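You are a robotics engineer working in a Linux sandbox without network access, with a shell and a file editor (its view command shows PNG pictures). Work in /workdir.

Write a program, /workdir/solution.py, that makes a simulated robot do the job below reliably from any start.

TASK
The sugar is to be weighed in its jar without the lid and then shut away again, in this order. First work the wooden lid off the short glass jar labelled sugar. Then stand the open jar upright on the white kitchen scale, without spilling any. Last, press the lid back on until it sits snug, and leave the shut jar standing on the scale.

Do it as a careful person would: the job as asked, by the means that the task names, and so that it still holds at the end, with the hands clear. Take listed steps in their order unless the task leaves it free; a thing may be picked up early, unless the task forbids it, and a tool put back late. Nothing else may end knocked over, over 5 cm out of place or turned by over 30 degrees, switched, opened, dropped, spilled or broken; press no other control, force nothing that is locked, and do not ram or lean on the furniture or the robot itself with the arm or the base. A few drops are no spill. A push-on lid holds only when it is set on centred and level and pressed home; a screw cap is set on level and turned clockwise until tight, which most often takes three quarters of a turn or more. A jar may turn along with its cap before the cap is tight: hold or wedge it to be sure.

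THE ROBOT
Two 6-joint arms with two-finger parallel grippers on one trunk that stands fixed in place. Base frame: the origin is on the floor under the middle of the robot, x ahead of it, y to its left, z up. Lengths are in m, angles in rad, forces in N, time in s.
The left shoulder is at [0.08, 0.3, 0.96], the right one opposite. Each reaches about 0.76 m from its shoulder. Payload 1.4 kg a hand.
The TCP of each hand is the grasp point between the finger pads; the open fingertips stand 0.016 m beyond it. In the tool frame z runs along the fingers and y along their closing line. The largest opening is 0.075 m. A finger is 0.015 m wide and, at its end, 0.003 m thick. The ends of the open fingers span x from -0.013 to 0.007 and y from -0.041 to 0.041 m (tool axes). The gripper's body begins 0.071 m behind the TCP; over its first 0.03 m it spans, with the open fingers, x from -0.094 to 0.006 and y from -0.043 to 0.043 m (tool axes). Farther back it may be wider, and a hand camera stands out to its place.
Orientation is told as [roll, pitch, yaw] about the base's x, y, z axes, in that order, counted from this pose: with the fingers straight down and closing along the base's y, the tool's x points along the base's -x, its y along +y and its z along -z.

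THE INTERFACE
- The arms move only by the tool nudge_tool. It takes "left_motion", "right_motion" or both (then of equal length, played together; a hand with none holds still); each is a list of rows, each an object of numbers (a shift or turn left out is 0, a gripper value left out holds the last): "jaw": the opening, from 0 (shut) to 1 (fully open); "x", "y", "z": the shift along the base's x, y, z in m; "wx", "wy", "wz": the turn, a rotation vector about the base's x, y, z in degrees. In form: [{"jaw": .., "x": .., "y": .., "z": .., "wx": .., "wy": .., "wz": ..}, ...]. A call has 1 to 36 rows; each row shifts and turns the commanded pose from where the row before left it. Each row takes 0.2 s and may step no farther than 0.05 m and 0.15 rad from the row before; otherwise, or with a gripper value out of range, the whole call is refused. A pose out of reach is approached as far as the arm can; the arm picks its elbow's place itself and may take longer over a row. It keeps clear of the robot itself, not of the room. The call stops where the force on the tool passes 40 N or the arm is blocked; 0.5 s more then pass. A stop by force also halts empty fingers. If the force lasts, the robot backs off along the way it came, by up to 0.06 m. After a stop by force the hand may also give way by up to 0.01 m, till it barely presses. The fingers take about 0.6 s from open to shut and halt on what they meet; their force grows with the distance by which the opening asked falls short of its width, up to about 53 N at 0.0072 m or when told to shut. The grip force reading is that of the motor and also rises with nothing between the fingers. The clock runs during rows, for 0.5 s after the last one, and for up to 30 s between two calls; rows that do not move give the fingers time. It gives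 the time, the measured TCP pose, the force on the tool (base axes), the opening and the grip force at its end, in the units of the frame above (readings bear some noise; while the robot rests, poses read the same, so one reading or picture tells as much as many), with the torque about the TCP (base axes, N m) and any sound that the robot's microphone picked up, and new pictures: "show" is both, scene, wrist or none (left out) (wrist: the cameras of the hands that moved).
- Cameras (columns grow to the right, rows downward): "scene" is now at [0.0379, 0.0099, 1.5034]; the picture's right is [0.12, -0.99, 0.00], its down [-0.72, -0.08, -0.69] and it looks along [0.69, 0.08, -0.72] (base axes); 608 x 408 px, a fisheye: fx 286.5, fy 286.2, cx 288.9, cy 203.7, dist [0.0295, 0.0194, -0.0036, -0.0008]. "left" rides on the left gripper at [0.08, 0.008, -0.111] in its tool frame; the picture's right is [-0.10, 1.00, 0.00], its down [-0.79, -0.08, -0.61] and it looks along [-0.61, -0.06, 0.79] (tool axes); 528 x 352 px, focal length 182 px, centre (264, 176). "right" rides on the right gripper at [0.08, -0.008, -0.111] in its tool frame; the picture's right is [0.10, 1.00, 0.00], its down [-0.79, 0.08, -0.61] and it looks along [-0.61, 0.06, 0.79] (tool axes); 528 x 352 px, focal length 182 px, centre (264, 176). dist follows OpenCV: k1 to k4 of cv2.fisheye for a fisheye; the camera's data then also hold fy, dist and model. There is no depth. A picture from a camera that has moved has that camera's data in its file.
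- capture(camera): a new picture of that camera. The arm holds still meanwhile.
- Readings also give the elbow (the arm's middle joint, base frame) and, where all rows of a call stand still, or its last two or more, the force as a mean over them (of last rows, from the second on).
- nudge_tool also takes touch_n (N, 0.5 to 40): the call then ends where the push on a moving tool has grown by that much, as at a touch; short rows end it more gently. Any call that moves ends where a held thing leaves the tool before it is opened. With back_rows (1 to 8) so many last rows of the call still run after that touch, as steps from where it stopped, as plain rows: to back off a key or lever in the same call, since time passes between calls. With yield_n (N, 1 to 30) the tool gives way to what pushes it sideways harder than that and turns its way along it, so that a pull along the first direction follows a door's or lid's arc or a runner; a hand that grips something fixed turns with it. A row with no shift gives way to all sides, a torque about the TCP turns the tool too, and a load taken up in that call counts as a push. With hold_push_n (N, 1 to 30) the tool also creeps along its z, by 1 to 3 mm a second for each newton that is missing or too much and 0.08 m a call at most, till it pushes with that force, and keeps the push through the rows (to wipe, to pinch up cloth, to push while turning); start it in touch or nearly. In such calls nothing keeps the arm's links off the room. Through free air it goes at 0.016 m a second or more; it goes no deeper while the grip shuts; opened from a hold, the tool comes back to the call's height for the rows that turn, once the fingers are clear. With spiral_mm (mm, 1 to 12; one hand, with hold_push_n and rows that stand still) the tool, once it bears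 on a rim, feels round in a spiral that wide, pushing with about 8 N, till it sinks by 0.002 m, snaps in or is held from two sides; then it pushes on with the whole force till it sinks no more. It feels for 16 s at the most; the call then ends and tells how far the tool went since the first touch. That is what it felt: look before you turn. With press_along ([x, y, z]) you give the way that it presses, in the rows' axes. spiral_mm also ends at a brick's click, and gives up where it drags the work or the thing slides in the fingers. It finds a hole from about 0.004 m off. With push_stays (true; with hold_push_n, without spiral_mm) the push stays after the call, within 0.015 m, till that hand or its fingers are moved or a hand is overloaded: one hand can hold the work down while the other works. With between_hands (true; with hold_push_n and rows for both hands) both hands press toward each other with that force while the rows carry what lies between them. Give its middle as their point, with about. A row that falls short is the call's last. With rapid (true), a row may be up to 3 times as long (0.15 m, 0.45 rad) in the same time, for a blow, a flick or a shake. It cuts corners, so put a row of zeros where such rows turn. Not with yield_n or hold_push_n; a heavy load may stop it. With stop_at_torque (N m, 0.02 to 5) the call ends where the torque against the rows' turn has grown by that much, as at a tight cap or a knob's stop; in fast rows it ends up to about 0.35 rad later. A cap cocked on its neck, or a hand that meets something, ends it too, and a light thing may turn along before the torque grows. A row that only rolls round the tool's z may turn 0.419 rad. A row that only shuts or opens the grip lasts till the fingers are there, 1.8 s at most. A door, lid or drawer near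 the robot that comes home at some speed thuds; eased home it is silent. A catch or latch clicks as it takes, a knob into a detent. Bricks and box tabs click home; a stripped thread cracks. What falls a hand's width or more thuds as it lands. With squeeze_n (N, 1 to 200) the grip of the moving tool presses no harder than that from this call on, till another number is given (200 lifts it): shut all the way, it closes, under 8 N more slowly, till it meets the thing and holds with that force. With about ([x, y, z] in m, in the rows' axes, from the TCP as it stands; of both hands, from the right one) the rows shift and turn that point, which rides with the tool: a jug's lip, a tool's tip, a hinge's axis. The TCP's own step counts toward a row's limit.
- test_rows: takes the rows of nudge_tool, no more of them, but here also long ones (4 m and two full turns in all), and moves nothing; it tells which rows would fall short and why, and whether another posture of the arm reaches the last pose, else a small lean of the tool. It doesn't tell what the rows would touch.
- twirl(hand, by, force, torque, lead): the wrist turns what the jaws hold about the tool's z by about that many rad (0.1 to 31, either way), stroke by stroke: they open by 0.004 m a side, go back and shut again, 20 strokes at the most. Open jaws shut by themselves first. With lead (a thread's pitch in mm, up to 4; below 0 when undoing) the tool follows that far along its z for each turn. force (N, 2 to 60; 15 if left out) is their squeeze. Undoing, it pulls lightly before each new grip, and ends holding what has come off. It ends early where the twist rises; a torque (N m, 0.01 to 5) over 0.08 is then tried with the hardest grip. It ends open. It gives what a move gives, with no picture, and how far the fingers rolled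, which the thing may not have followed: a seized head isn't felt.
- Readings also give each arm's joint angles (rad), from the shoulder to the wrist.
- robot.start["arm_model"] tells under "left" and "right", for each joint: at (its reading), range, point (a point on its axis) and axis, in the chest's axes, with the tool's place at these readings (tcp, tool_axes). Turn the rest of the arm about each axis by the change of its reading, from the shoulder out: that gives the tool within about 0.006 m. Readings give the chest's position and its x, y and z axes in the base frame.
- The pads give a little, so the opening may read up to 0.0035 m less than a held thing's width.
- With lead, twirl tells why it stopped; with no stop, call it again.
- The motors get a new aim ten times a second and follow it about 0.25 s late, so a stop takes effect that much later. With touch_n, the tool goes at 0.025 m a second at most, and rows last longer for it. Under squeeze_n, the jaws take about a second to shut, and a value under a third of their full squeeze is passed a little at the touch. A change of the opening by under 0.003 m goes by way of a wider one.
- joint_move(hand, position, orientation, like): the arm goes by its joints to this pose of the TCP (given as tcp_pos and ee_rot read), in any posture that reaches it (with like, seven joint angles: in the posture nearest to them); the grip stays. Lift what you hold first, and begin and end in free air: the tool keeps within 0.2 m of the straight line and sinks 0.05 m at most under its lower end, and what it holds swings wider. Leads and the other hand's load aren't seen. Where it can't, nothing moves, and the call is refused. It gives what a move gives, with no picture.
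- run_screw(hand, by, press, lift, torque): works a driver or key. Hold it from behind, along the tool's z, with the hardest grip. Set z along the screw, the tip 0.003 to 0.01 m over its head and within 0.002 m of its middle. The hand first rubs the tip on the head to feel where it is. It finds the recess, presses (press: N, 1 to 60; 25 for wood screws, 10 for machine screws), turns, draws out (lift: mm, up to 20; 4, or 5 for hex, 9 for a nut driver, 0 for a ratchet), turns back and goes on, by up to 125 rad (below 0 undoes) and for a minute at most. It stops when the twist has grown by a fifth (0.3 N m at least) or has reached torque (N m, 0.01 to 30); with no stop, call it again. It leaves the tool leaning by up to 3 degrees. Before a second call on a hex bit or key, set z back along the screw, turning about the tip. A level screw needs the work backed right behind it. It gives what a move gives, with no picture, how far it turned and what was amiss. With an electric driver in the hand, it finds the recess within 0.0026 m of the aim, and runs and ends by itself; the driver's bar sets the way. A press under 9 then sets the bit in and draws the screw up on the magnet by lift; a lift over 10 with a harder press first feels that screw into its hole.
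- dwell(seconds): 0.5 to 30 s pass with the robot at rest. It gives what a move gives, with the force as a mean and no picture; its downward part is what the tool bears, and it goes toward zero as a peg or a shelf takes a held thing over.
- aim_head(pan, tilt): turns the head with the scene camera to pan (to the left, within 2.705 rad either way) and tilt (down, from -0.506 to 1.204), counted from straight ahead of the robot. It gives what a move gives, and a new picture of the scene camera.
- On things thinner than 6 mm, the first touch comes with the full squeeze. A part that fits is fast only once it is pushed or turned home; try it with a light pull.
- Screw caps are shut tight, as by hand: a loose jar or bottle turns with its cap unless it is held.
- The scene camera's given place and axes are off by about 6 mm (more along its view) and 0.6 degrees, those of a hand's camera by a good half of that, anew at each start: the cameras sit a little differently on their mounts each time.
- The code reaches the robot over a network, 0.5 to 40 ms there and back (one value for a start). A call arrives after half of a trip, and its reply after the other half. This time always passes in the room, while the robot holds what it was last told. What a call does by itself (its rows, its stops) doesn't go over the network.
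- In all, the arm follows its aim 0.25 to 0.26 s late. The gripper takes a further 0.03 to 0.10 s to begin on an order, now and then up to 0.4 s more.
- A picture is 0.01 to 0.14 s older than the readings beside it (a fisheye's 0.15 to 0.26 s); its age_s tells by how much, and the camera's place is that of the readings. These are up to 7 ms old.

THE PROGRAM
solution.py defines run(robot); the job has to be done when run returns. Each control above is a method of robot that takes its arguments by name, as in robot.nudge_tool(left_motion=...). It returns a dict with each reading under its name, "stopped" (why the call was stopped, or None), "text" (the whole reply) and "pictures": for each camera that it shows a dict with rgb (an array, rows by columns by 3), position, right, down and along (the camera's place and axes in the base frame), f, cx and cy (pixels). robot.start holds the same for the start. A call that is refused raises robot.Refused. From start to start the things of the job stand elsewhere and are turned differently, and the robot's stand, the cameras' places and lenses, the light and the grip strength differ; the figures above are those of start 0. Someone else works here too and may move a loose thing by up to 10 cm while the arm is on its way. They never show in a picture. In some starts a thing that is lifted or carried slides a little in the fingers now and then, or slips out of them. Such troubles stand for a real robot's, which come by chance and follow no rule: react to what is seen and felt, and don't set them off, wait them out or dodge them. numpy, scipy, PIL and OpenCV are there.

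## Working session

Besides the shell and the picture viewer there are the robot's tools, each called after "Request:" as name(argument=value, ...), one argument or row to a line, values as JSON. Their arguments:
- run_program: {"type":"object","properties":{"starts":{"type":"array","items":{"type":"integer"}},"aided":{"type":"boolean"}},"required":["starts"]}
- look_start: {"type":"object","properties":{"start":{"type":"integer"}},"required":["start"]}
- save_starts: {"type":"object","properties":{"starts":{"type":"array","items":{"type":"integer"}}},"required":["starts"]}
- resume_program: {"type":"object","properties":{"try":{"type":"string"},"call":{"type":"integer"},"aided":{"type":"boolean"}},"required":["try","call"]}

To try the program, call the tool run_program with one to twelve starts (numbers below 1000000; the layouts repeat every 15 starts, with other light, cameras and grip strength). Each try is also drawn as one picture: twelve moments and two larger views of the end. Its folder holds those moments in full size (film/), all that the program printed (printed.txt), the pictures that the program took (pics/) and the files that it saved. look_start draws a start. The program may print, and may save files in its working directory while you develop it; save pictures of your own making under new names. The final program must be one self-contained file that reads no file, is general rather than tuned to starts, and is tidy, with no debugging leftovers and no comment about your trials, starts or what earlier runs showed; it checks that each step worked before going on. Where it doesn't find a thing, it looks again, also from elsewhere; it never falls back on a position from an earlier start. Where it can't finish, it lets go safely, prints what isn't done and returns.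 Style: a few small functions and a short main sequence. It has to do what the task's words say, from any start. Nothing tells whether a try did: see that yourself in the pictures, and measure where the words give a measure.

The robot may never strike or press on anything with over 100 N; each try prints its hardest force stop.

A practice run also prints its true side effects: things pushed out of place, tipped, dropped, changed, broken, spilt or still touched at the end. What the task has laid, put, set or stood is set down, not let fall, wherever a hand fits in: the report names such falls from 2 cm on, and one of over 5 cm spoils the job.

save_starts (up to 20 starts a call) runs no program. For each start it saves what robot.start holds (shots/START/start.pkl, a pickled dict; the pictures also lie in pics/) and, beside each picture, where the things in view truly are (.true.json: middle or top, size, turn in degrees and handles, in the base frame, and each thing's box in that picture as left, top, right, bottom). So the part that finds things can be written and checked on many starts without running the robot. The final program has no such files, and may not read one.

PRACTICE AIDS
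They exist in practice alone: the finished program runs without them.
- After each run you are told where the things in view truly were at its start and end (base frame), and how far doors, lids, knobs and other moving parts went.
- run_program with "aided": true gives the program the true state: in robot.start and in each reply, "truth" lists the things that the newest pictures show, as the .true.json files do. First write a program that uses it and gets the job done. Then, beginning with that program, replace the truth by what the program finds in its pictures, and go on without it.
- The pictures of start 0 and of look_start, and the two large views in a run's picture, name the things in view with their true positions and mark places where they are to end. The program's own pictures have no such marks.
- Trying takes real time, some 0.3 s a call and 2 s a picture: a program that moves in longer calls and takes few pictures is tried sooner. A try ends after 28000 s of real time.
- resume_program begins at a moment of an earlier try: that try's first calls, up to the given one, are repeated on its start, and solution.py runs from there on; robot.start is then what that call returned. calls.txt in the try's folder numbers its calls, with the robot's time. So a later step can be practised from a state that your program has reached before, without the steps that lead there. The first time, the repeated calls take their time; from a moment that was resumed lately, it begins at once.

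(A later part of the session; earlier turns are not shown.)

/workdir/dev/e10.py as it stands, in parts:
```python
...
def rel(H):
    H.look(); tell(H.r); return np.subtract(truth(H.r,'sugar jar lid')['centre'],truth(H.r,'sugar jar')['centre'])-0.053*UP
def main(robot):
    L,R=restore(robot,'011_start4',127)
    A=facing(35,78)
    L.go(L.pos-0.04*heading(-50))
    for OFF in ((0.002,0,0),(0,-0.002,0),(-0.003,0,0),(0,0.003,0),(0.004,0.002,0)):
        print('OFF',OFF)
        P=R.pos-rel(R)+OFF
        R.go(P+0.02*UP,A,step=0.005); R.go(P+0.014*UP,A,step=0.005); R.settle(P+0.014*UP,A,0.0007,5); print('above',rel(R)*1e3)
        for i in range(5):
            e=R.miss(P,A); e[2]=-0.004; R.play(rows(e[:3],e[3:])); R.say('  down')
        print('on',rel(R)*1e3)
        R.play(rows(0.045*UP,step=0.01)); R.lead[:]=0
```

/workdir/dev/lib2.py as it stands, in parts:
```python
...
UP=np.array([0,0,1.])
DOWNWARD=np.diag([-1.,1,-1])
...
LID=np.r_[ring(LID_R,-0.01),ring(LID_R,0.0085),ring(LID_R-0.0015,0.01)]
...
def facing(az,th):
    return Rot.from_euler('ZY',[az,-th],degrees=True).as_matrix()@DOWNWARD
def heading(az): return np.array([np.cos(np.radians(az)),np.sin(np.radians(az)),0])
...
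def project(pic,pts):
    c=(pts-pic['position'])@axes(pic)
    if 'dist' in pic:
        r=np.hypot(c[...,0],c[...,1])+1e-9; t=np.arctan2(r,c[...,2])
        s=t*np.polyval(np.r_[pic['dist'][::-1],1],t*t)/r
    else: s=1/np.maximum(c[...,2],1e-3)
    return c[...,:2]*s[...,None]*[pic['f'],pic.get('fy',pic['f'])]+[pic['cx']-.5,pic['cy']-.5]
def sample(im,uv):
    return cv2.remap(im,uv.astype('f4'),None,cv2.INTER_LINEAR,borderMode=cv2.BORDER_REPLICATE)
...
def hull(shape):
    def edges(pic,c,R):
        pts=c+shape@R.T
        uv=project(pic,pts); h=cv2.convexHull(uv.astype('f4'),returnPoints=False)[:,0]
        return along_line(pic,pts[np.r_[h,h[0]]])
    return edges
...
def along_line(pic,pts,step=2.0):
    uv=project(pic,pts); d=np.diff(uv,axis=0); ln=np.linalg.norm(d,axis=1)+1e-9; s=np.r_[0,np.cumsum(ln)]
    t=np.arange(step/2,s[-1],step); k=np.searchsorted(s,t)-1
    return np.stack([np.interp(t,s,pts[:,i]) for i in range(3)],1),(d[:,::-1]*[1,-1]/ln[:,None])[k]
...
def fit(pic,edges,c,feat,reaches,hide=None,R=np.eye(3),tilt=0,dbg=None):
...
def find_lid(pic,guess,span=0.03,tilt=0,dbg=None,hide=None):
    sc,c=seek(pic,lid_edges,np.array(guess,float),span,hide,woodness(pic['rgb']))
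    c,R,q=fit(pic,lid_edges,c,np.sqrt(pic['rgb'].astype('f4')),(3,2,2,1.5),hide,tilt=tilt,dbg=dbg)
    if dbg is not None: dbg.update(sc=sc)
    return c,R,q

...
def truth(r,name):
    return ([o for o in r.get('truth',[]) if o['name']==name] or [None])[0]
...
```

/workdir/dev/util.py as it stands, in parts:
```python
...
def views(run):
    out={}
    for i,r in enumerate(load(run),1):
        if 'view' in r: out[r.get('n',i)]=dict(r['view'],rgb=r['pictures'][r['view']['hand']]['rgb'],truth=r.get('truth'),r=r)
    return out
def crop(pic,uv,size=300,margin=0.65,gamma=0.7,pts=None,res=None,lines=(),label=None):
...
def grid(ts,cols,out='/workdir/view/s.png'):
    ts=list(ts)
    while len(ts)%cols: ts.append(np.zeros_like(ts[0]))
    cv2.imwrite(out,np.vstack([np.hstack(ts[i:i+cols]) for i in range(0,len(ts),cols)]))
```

```bash
cd /workdir; grep -v "look\|settled" runs/013_start4/printed.txt | cut -c1-120
```

```text
OFF (0.002, 0, 0)
      true [([0.626, -0.064, 0.952], 0), ([0.628, -0.055, 1.034], 1)]
      true [([0.626, -0.064, 0.952], 0), ([0.627, -0.064, 1.017], 0)]
above [ 1.  0. 12.]
  down 138 right t 138.9 [ 611.1  -57.1 1055. ] az 35.0 th 78.7 roll -0.0 F [1.3 1.  2. ] T [0.0, 0.1, -0.02] gap 0.0698
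  down 139 right t 139.6 [ 610.2  -57.3 1052.1] az 35.0 th 78.5 roll 0.1 F [-0.7  0.1  1.1] T [0.04, -0.01, -0.02] gap 0
  down 140 right t 140.3 [ 610.1  -57.3 1050.2] az 35.0 th 78.3 roll -0.3 F [-2.1 -0.6  0.9] T [0.05, -0.01, -0.06] gap 
  down 141 right t 141.1 [ 610.4  -56.5 1046.4] az 35.1 th 77.9 roll -0.2 F [-0.4 -0.2  1.3] T [0.05, 0.01, -0.01] gap 0
  down 142 right t 141.8 [ 609.6  -57.4 1040.8] az 35.2 th 77.8 roll -0.1 F [-0.8  0.1  1.9] T [-0.04, 0.04, -0.07] gap 
      true [([0.627, -0.064, 0.952], 0), ([0.627, -0.064, 1.006], 0)]
on [0. 0. 1.]
OFF (0, -0.002, 0)
      true [([0.627, -0.064, 0.952], 0), ([0.627, -0.064, 1.028], 2)]
      true [([0.627, -0.064, 0.952], 0), ([0.628, -0.064, 1.022], 0)]
above [ 1.  0. 17.]
  down 154 right t 152.7 [ 610.8  -58.6 1057.3] az 34.9 th 78.1 roll 0.1 F [3.1 2.4 2.6] T [-0.05, 0.12, -0.06] gap 0.06
  down 155 right t 153.4 [ 610.   -58.  1053.9] az 35.2 th 78.2 roll 0.2 F [4.4 0.6 1.6] T [-0.06, 0.12, 0.01] gap 0.069
  down 156 right t 154.2 [ 610.2  -58.7 1050.1] az 35.2 th 78.0 roll -0.1 F [3.3 2.  1.8] T [-0.01, 0.12, -0.06] gap 0.0
  down 157 right t 154.9 [ 610.4  -58.9 1045.7] az 34.9 th 78.1 roll -0.1 F [-0.3 -0.2  3.7] T [-0.08, 0.12, 0.08] gap 0
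  down 158 right t 155.6 [ 610.   -59.5 1041.9] az 35.0 th 77.8 roll -0.2 F [-0.5  0.9  3. ] T [0.0, 0.1, -0.01] gap 0.0
      true [([0.627, -0.065, 0.952], 0), ([0.627, -0.065, 1.007], 0)]
on [0. 0. 2.]
OFF (-0.003, 0, 0)
      true [([0.627, -0.065, 0.952], 0), ([0.627, -0.065, 1.03], 2)]
      true [([0.627, -0.065, 0.952], 0), ([0.625, -0.067, 1.018], 0)]
above [-2. -2. 13.]
  down 170 right t 166.6 [ 607.4  -59.7 1056.1] az 35.2 th 78.5 roll 0.1 F [-5.1 -1.9 -0.1] T [-0.07, 0.08, -0.02] gap 0
  down 171 right t 167.3 [ 607.7  -59.3 1055.1] az 35.2 th 78.5 roll 0.1 F [-2.7 -0.1  0.5] T [-0.01, 0.04, -0.01] gap 0
  down 172 right t 168.1 [ 608.5  -59.7 1053.1] az 34.9 th 78.3 roll 0.1 F [-2.2 -0.8  1.4] T [-0.02, 0.04, 0.03] gap 0.
  down 173 right t 168.8 [ 608.9  -59.4 1051.7] az 34.9 th 78.3 roll -0.2 F [-1.2 -0.5  1.4] T [0.02, 0.06, 0.03] gap 0.
  down 174 right t 169.6 [ 608.5  -58.7 1047.9] az 35.1 th 77.9 roll -0.0 F [0.7 1.1 1.7] T [-0.05, 0.06, 0.0] gap 0.069
      true [([0.627, -0.065, 0.952], 0), ([0.626, -0.066, 1.013], 0)]
on [-1. -1.  8.]
OFF (0, 0.003, 0)
      true [([0.627, -0.065, 0.952], 0), ([0.627, -0.066, 1.038], 2)]
      true [([0.627, -0.065, 0.952], 0), ([0.627, -0.062, 1.018], 0)]
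above [ 0.  3. 13.]
  down 186 right t 180.6 [ 610.5  -52.9 1051.9] az 35.2 th 78.0 roll -0.1 F [-1.  -1.2  0.4] T [0.0, 0.05, 0.02] gap 0.0
  down 187 right t 181.4 [ 610.7  -52.6 1052.2] az 35.1 th 78.4 roll -0.3 F [3.2 0.7 1.8] T [0.0, 0.06, 0.0] gap 0.0698 
  down 188 right t 182.1 [ 610.6  -53.2 1051.4] az 35.0 th 78.8 roll -0.3 F [ 0.4 -0.2  1.2] T [-0.06, 0.02, 0.06] gap 0
  down 189 right t 182.8 [ 610.8  -53.4 1051.3] az 35.0 th 79.0 roll -0.1 F [ 0.8 -0.6  2.2] T [-0.1, 0.09, -0.03] gap 0
  down 190 right t 183.6 [ 610.7  -53.3 1051.2] az 35.0 th 78.9 roll -0.1 F [-0.7  0.2  1.5] T [0.0, 0.09, 0.02] gap 0.0
      true [([0.627, -0.065, 0.952], 0), ([0.629, -0.061, 1.017], 1)]
on [ 2.  4. 12.]
OFF (0.004, 0.002, 0)
      true [([0.626, -0.065, 0.952], 0), ([0.626, -0.063, 1.027], 3)]
      true [([0.626, -0.065, 0.952], 0), ([0.631, -0.061, 1.019], 0)]
above [ 5.  4. 14.]
  down 202 right t 194.2 [ 614.8  -54.8 1053.9] az 35.0 th 78.0 roll -0.0 F [-1.9 -0.6  0.8] T [-0.03, 0.05, -0.01] gap 
  down 203 right t 194.9 [ 614.7  -55.  1051.4] az 34.9 th 78.1 roll -0.1 F [2.9 1.6 2.1] T [-0.04, 0.14, 0.0] gap 0.069
  down 204 right t 195.7 [ 614.6  -54.6 1051.5] az 34.8 th 78.8 roll -0.2 F [2.7 1.3 2.3] T [-0.05, 0.18, 0.03] gap 0.06
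  down 205 right t 196.4 [ 614.8  -55.1 1051.3] az 34.8 th 78.8 roll -0.2 F [0.9 0.2 3. ] T [-0.1, 0.18, -0.02] gap 0.06
  down 206 right t 197.1 [ 614.8  -55.4 1051.3] az 35.0 th 78.9 roll -0.1 F [-2.  -0.1  1.4] T [0.0, 0.02, -0.03] gap 0.
      true [([0.626, -0.065, 0.952], 0), ([0.633, -0.061, 1.017], 1)]
on [ 7.  4. 12.]
```

```bash
cd /workdir/dev; cat > t6.py <<'E'
from util import *
def side(pic,c,r,z0,z1,s):
    eye=pic['position']-c; mid=np.arctan2(eye[1],eye[0]); half=np.arccos(r/np.hypot(*eye[:2]))
    t=mid+s*half; n=np.array([np.cos(t),np.sin(t),0])
    return c+r*n+np.linspace(z0,z1,60)[:,None]*UP,n
ts=[];rowsimg=[]
for run,k in (('012_start4',134),('012_start4',158),('013_start4',207),('011_start4',120)):
    v=views(run)[k]; d={}
    c,R,q=fit(v,hull(LID),v['tcp']+0.006*heading(35)-0.002*UP,np.sqrt(v['rgb'].astype('f4')),(4,3,2,2,1.5),tilt=0,dbg=d)
    rel=np.subtract(truth(v,'sugar jar')['centre'],truth(v,'sugar jar lid')['centre'])
    foot=c+rel-0.054*UP
    print(k,(c-v['tcp'])@facing(35,90)*1e3,q,rel)
    L=np.log(v['rgb'].astype('f4')+6); g=L[...,1]-(L[...,0]+L[...,2])/2
    # cylindrical-style rectification
    eye=v['position']-foot; rho=np.hypot(*eye[:2]); mid=np.arctan2(-eye[1],-eye[0])
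    r,z=np.meshgrid(np.arange(0.044,-0.044,-0.0002),np.arange(0.135,0.02,-0.0002))
    a=mid+np.arcsin(r/rho); dist=np.sqrt(rho**2-r**2)
    pts=np.stack([v['position'][0]+dist*np.cos(a),v['position'][1]+dist*np.sin(a),foot[2]+z],-1)
    uv=project(v,pts).astype('f4')
    im=cv2.remap(v['rgb'][...,::-1].copy(),uv,None,cv2.INTER_CUBIC); im=(255*(im/255.)**0.8).astype('u1')
    gi=np.dstack([np.clip(128+(sample(cv2.GaussianBlur(g,(0,0),.7),uv)-np.median(g))*1500,0,255).astype('u1')]*3)
    for I in (im,gi):
        for x in (0.036,-0.036,0.0285,-0.0285):
            I[::12,int(round((0.044-x)/0.0002))]=(0,0,255)
        for zz in (0.108,0.093,0.084): I[int(round((0.135-zz)/0.0002)),::12]=(0,0,255)
    ts.append(im); rowsimg.append(gi)
grid(ts+rowsimg,4)
E
python3 t6.py
```

```text
134 [-0.1  0.7  7.5] 0.7803030303030303 [ 0.  -0.  -0.1]
158 [-0.1  0.7  8.1] 0.7727272727272727 [ 0.   0.  -0.1]
207 [-0.4  0.8  8.7] 0.7557251908396947 [-0.  -0.  -0.1]
120 [-1.5  1.   9.9] 0.7 [ 0.1  0.  -0.1]
```

View /workdir/view/s.png

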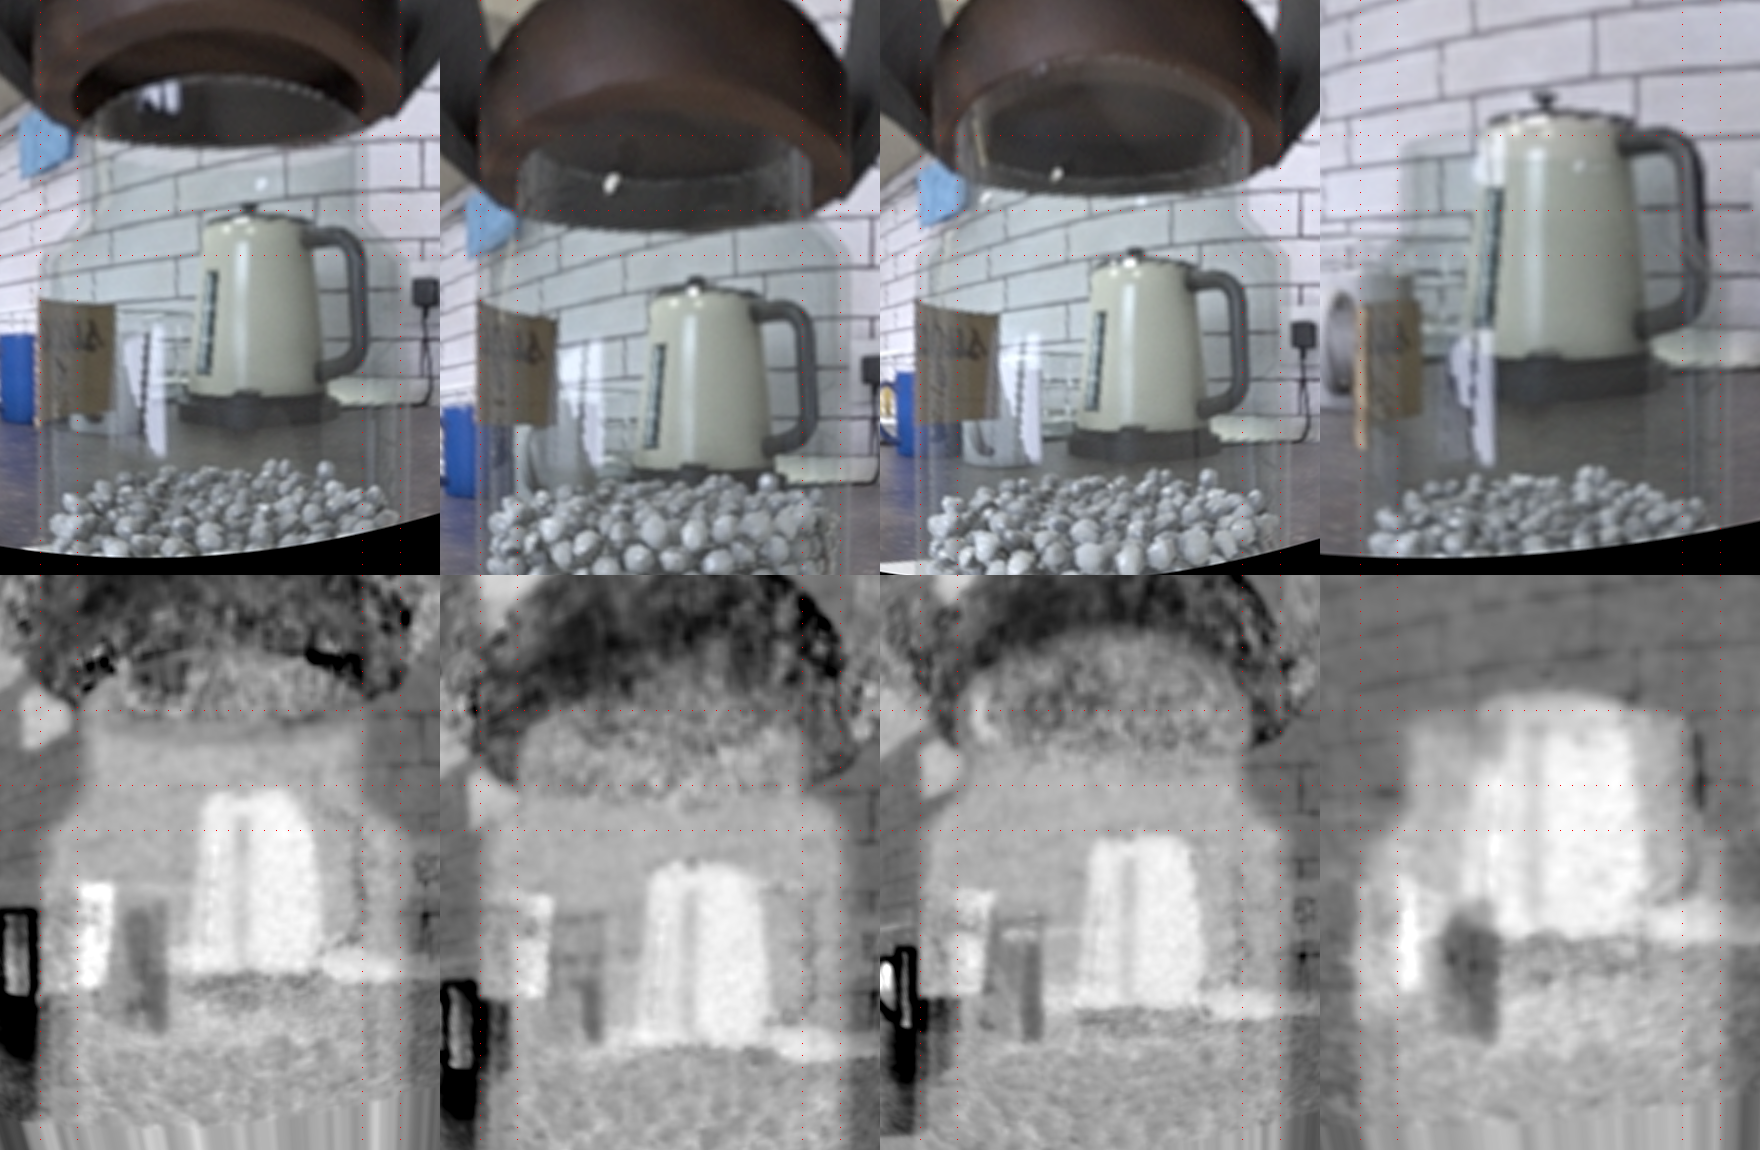

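```bash
cd /workdir/dev; cat > t7.py <<'E'
from util import *
for run in ('006_start7','009_start4','009_start11','011_start4'):
    print(run)
    for k,v in views(run).items():
        t=truth(v,'sugar jar lid')
        if not t: continue
        h=v['hand']; r=v['r']; A0=Rot.from_euler('xyz',r[h+'_ee_rot']).as_matrix()@DOWNWARD; T=v['rot']@A0.T
        def corr(L): w=A0@[0.0445,0,L]; return T@w-w
        c,R,q=find_lid(v,np.array(t['centre'])-corr(0.2),0.02)
        if q<0.55: continue
        print(' ',k,h[0],'th %2d'%np.degrees(np.arccos(-v['rot'][2,2])),np.degrees(Rot.from_matrix(T).as_rotvec()),'q %.2f'%q,(c-t['centre'])*1e3,*[(c+corr(L)-t['centre'])*1e3 for L in (0.166,0.24)],sep='\t')
E
python3 t7.py
```

```text
006_start7
 	4	l	th 78	[-1.7  2.3  2.1]	q 0.72	[-11.9   1.6   5.4]	[-12.5   4.7   1.6]	[-11.9   6.7  -0.2]
 	7	l	th 79	[-1.6  2.5  2. ]	q 0.61	[-1.1 -1.6  7.4]	[-1.8  1.2  3.2]	[-1.2  3.2  1.3]
 	11	l	th 79	[-1.7  2.6  1.9]	q 0.62	[-1.9 -1.7  7.2]	[-2.8  1.   2.8]	[-2.2  2.8  0.8]
 	19	l	th 79	[-1.5  2.7  2. ]	q 0.72	[-2.3 -1.7  7.6]	[-3.2  1.3  2.9]	[-2.6  3.3  0.8]
 	21	l	th 79	[-1.6  2.7  2.1]	q 0.77	[-2.8 -1.8  7.4]	[-3.5  1.5  2.7]	[-2.9  3.5  0.5]
 	23	l	th 76	[-1.4  2.7  2.1]	q 0.59	[-0.8 -1.6 10.4]	[-2.1  1.3  5.7]	[-1.6  3.3  3.5]
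 	25	l	th 75	[0.2 4.3 1.9]	q 0.60	[-0.9 -8.8 14.5]	[-2.5 -7.  10.5]	[-1.6 -6.2  8.5]
 	29	l	th 80	[0.  4.5 1.5]	q 0.66	[-2.8  1.5  7.5]	[-4.4  2.9  3.3]	[-3.4  3.6  1.5]
 	31	r	th 88	[-1.5 -1.3 -0. ]	q 0.79	[1.1 3.2 2.3]	[ 2.2  2.  -0.3]	[ 2.2  1.9 -1.5]
 	34	r	th 89	[-1.6 -1.3  0.1]	q 0.67	[1.1 2.2 1.7]	[ 1.8  1.1 -1.5]	[ 1.6  1.2 -2.9]
 	38	r	th 89	[-1.6 -1.2  0.1]	q 0.70	[2.5 4.9 5.5]	[3.1 3.8 2.2]	[3.  3.8 0.8]
009_start4
 	5	l	th 36	[ 0.3 -1.5 -1.1]	q 0.88	[ 7.4  0.4 -6. ]	[11.2  0.2 -4.6]	[12.5 -0.3 -3.6]
 	7	l	th 68	[ 1.2 -1.7 -0.7]	q 0.88	[ 8.3 -0.1 -5.2]	[11.   0.3 -2. ]	[11.6  0.1 -0.4]
 	17	l	th 67	[ 1.2 -1.5 -0.8]	q 0.72	[ 7.6 -2.5 -4.2]	[ 9.8 -2.  -1.7]	[10.3 -2.3 -0.4]
 	22	l	th 67	[ 1.2 -1.4 -0.6]	q 0.63	[ 6.  -3.1 -5. ]	[ 8.2 -2.2 -2.6]	[ 8.7 -2.3 -1.4]
 	40	l	th 70	[ 1.1 -1.8 -0.7]	q 0.56	[ 6.9 -0.7 -4. ]	[ 8.8  0.  -2.7]	[ 9.1 -0.1 -1.9]
 	51	l	th 69	[ 1.  -1.9 -0.5]	q 0.57	[ 5.9 -2.8 -6. ]	[ 8.6 -1.9 -4. ]	[ 9.1 -1.8 -3. ]
 	68	r	th 74	[-1.1  7.6  0.5]	q 0.61	[ 0.8 22.1 23.4]	[-11.6  21.   14.4]	[-14.6  20.8  10. ]
009_start11
 	5	l	th 36	[1.3 2.5 1.4]	q 0.93	[13.3 -8.1  4.7]	[ 6.9 -2.8  1.6]	[ 4.6 -0.3 -0.5]
 	7	l	th 69	[0.4 3.  1.1]	q 0.82	[-0.2 -1.1 12.1]	[-4.4  2.1  4.8]	[-5.3  3.5  1.2]
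 	17	l	th 67	[0.5 3.  1.3]	q 0.77	[ 0.7 -3.8 14.4]	[-3.5  0.1  7.1]	[-4.4  1.7  3.5]
 	21	l	th 67	[0.5 2.9 1.3]	q 0.68	[-0.6 -3.2 12.8]	[-4.7  0.6  5.7]	[-5.5  2.3  2.2]
 	37	l	th 67	[0.5 3.3 1.3]	q 0.55	[ 0.6 -1.3 17. ]	[-4.2  2.7  9. ]	[-5.1  4.4  5. ]
 	39	l	th 69	[0.5 3.6 1.2]	q 0.63	[  9.7 -17.9  30.2]	[  5.8 -14.8  22.7]	[  5.2 -13.4  18.9]
 	51	l	th 68	[0.5 4.3 1.5]	q 0.57	[-1.3 -3.5 12.9]	[-6.3  0.2  4. ]	[-7.   1.8 -0.4]
 	70	r	th 73	[-2.3  4.6 -2.5]	q 0.79	[-9.5  0.8 18.4]	[-10.2  -4.9   8.6]	[-8.8 -6.8  3.9]
 	75	r	th 77	[-2.4  4.7 -2.3]	q 0.77	[-10.8   0.   19.6]	[-10.8  -5.2   9.1]	[-9.1 -6.7  4.3]
 	78	r	th 77	[-2.6  4.7 -2.4]	q 0.60	[-10.1   0.7  21.1]	[-10.1  -4.8  10.2]	[-8.3 -6.4  5.2]
 	92	r	th 78	[-2.6  4.5 -2.6]	q 0.66	[-6.8  5.6 26.6]	[-5.9 -0.1 15.7]	[-3.7 -1.7 10.6]
 	94	r	th 78	[-2.6  4.5 -2.5]	q 0.72	[-6.5  6.5 27. ]	[-5.7  0.9 16.2]	[-3.6 -0.7 11.2]
011_start4
 	98	l	th 83	[ 1.1 -1.9 -0.3]	q 0.80	[ 5.3 -3.  -4.7]	[ 6.9 -2.4 -2.7]	[ 6.9 -2.6 -1.7]
 	104	l	th 83	[ 1.4 -1.9 -0.4]	q 0.66	[ 4.7 -3.3 -4.1]	[ 6.  -2.7 -2.5]	[ 5.9 -2.9 -1.8]
 	106	l	th 84	[ 1.5 -1.8 -0.3]	q 0.62	[ 4.2 -1.7 -4.3]	[ 5.7 -0.9 -1.7]	[ 5.8 -1.1 -0.5]
 	112	l	th 84	[ 1.3 -1.9 -0.1]	q 0.71	[ 4.2 -1.9 -6. ]	[ 6.2 -0.6 -3.1]	[ 6.4 -0.5 -1.7]
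 	114	l	th 84	[ 1.2 -1.7  0.1]	q 0.61	[ 5.4 -2.8 -5.4]	[ 7.4 -1.2 -2.7]	[ 7.7 -1.  -1.5]
 	126	r	th 77	[-1.9  7.6  0.7]	q 0.67	[-7.2 15.  40. ]	[-17.3  14.3  19.8]	[-19.2  14.6  10.4]
 	127	l	th 76	[ 0.9 -2.2 -0.4]	q 0.57	[ 3.8  0.5 -5.7]	[ 6.1  1.1 -3.9]	[ 6.4  1.  -3. ]
```

```bash
cd /workdir/dev; cat > gl.py <<'E'
from util import *
from scipy.optimize import minimize
JAR=np.array([[36,8],[36,80],[34.5,85],[28.5,91],[28.5,107]])/1000
def glass_edges(pic,c,R,JAR=JAR):
    eye=pic['position']-c; mid=np.arctan2(eye[1],eye[0]); r,z=JAR.T
    half=np.arccos(r/np.hypot(*eye[:2]))
    rim=np.linspace(half[-1],-half[-1] if eye[2]<z[-1] else 2*np.pi-half[-1],14)[1:-1]
    t=mid+np.r_[half,rim,-half[::-1]]
    r,z=(np.r_[a,np.full(12,a[-1]),a[::-1]] for a in (r,z))
    return along_line(pic,c+np.c_[r*np.cos(t),r*np.sin(t),z])
def green(rgb):
    im=cv2.GaussianBlur(rgb.astype('f4'),(0,0),0.8)
    im=im/np.median(im[im.mean(2)>np.median(im)],axis=0)
    return (im[...,1]-(im[...,0]+im[...,2])/2)/(im.mean(2)+0.08)
def find_glass(pic,guess,span=0.012,dbg=None):
    g=green(pic['rgb']); c=np.array(guess,float)
    cube=np.stack(np.meshgrid(*[np.linspace(-1,1,13)]*3),-1).reshape(-1,1,3)
    for s in (span,span/3,span/9):
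        P,n=glass_edges(pic,c,None); uv=project(pic,P); ok=(uv>4).all(1)&(uv<np.array(g.shape[::-1])-5).all(1); P,n=P[ok],n[ok]
        uv=project(pic,P+s*cube)
        sc=np.tanh((sample(g,uv-1.5*n)-sample(g,uv+1.5*n))/0.03).mean(1)
        c=c+s*cube[sc.argmax(),0]
    if dbg is not None: dbg.update(uv=uv[sc.argmax()],n=n)
    return c,sc.max()
if __name__=='__main__':
  ts=[]
  for run in ('011_start4','012_start4','013_start4'):
    for k,v in views(run).items():
        t=truth(v,'sugar jar')
        if not t: continue
        h=v['hand']; r=v['r']; off=np.array([-0.017,0.007,0.034]) if h=='right' else np.array([0.005,-0.002,-0.005])
        d={}; foot=np.array(t['centre'])-0.054*UP
        c,q=find_glass(v,foot+off,dbg=d)
        s=''
        if h=='right':
            az=np.degrees(np.arctan2(v['rot'][1,2],v['rot'][0,2])); Z=Rot.from_euler('z',az,degrees=True).as_matrix()
            l,R,ql=fit(v,hull(LID),v['tcp']+0.006*heading(az)-0.002*UP,np.sqrt(v['rgb'].astype('f4')),(4,3,2,2,1.5))
            s=((c-l)-(foot-truth(v,'sugar jar lid')['centre']))@Z*1e3,(l-v['tcp'])@Z*1e3,round(ql,2)
        print(run,k,h[0],'%.2f'%q,(c-foot)*1e3,*s,sep='\t')
        ts.append(crop(v,d['uv'],300,pts=np.r_[d['uv'][::2],d['uv'][:1]+4*d['n'][:1]],label=k))
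  grid(ts[:24],6)
E
python3 gl.py
```

```text
011_start4	91	r	0.44	[-8.3 -5.2 36.2]	[-20.  -13.6   3.2]	[7.8 0.6 0.1]	0.8
011_start4	98	l	0.16	[ 18.8   7.8 -18.3]
011_start4	104	l	0.19	[ 18.3  10.4 -14.1]
011_start4	106	l	0.13	[ 16.8  -0.7 -21.9]
011_start4	112	l	0.05	[-1.7 -6.7  1.9]
011_start4	114	l	0.05	[ -3.2 -15.3 -13. ]
011_start4	116	l	0.08	[ -9.9  -3.6 -19.7]
011_start4	118	l	0.37	[19.4  7.1  1.2]
011_start4	120	r	0.12	[-3.4  1.2 48.9]	[ -0.9 -15.5  11.3]	[9.8 1.1 1.4]	0.71
011_start4	126	r	0.23	[-19.9  19.7  22.9]	[ -1.6   9.5 -12.7]	[ 7.3  1.  -0.1]	0.79
011_start4	127	l	0.36	[16.6 11.1  0.8]
012_start4	129	r	0.26	[-16.8  24.1  42.9]	[ 2.2 12.6  6.6]	[8.6 0.9 0.4]	0.76
012_start4	134	r	0.23	[-20.6  13.2  27.1]	[-6.   6.9 -9.2]	[7.5 0.7 0.1]	0.77
012_start4	144	r	0.28	[-19.7  14.3  26.2]	[-4.6  7.  -8.3]	[ 7.5  0.8 -0.1]	0.77
012_start4	148	r	0.32	[-31.2  -4.1  37.6]	[-24.4  -2.    2.6]	[ 7.2  0.7 -0.6]	0.8
012_start4	152	r	0.32	[-31.2  -5.2  36.4]	[-24.5  -2.6   1.3]	[ 6.9  0.7 -0.3]	0.8
012_start4	154	r	0.28	[-28.6  -1.9  36.9]	[-20.4  -1.    2.1]	[ 6.7  1.1 -0.5]	0.78
012_start4	158	r	0.33	[-31.2  -5.   31.3]	[-25.7  -2.9  -3.1]	[8.1 0.7 0.1]	0.77
012_start4	169	r	0.22	[-22.6  15.7  34.2]	[-6.1  7.3  8.4]	[ 7.2  0.7 -0.2]	0.78
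012_start4	170	l	0.35	[ 16.3  15.3 -18.8]
013_start4	129	r	0.24	[-23.4  14.1  40.7]	[-9.   8.2  4.3]	[8.6 0.9 0.5]	0.75
013_start4	137	r	0.34	[-28.8  -3.9  43.6]	[-22.3  -2.5   8.6]	[ 6.6  0.8 -0.9]	0.79
013_start4	143	r	0.31	[-30.6  -3.2  32. ]	[-23.6  -1.7  -2.4]	[ 7.1  0.7 -0.5]	0.78
013_start4	145	r	0.24	[-21.   14.3  38.9]	[-3.8  7.2  4.3]	[ 4.5  0.8 -1.7]	0.85
013_start4	153	r	0.26	[-19.7  13.   42.2]	[-4.5  7.1  7.5]	[ 7.1  0.7 -0.4]	0.77
013_start4	159	r	0.33	[-27.4  -2.1  35.8]	[-20.1  -1.1   1.1]	[ 7.2  0.8 -0.3]	0.79
013_start4	161	r	0.23	[-20.8  12.8  38.4]	[-4.1  7.5  4.2]	[ 4.4  0.6 -2. ]	0.84
013_start4	169	r	0.23	[-22.8  13.2  45.1]	[-7.8  6.8  9.5]	[ 7.3  1.  -0.2]	0.78
013_start4	175	r	0.34	[-30.6  -2.1  40. ]	[-23.3  -1.2   5.8]	[ 7.3  1.1 -0.5]	0.8
013_start4	177	r	0.21	[-18.3  16.6  44.9]	[-1.1  7.  10.3]	[ 4.9  0.7 -1.6]	0.84
013_start4	185	r	0.35	[-30.8   2.1  45.1]	[-20.6   0.9  10.5]	[ 6.4  0.8 -0.6]	0.8
013_start4	191	r	0.34	[-27.9   2.8  43.6]	[-19.    0.8   8.8]	[8.4 0.6 0.6]	0.76
013_start4	193	r	0.24	[-24.6  12.8  36.4]	[-6.1  7.6  3. ]	[ 1.8  0.4 -3.1]	0.75
013_start4	201	r	0.34	[-25.   -0.3  45.1]	[-17.2  -1.3  10.4]	[ 7.1  0.7 -0.7]	0.78
013_start4	207	r	0.34	[-24.6  -0.8  41.1]	[-17.6  -2.4   6.5]	[8.7 0.8 0.4]	0.75
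```

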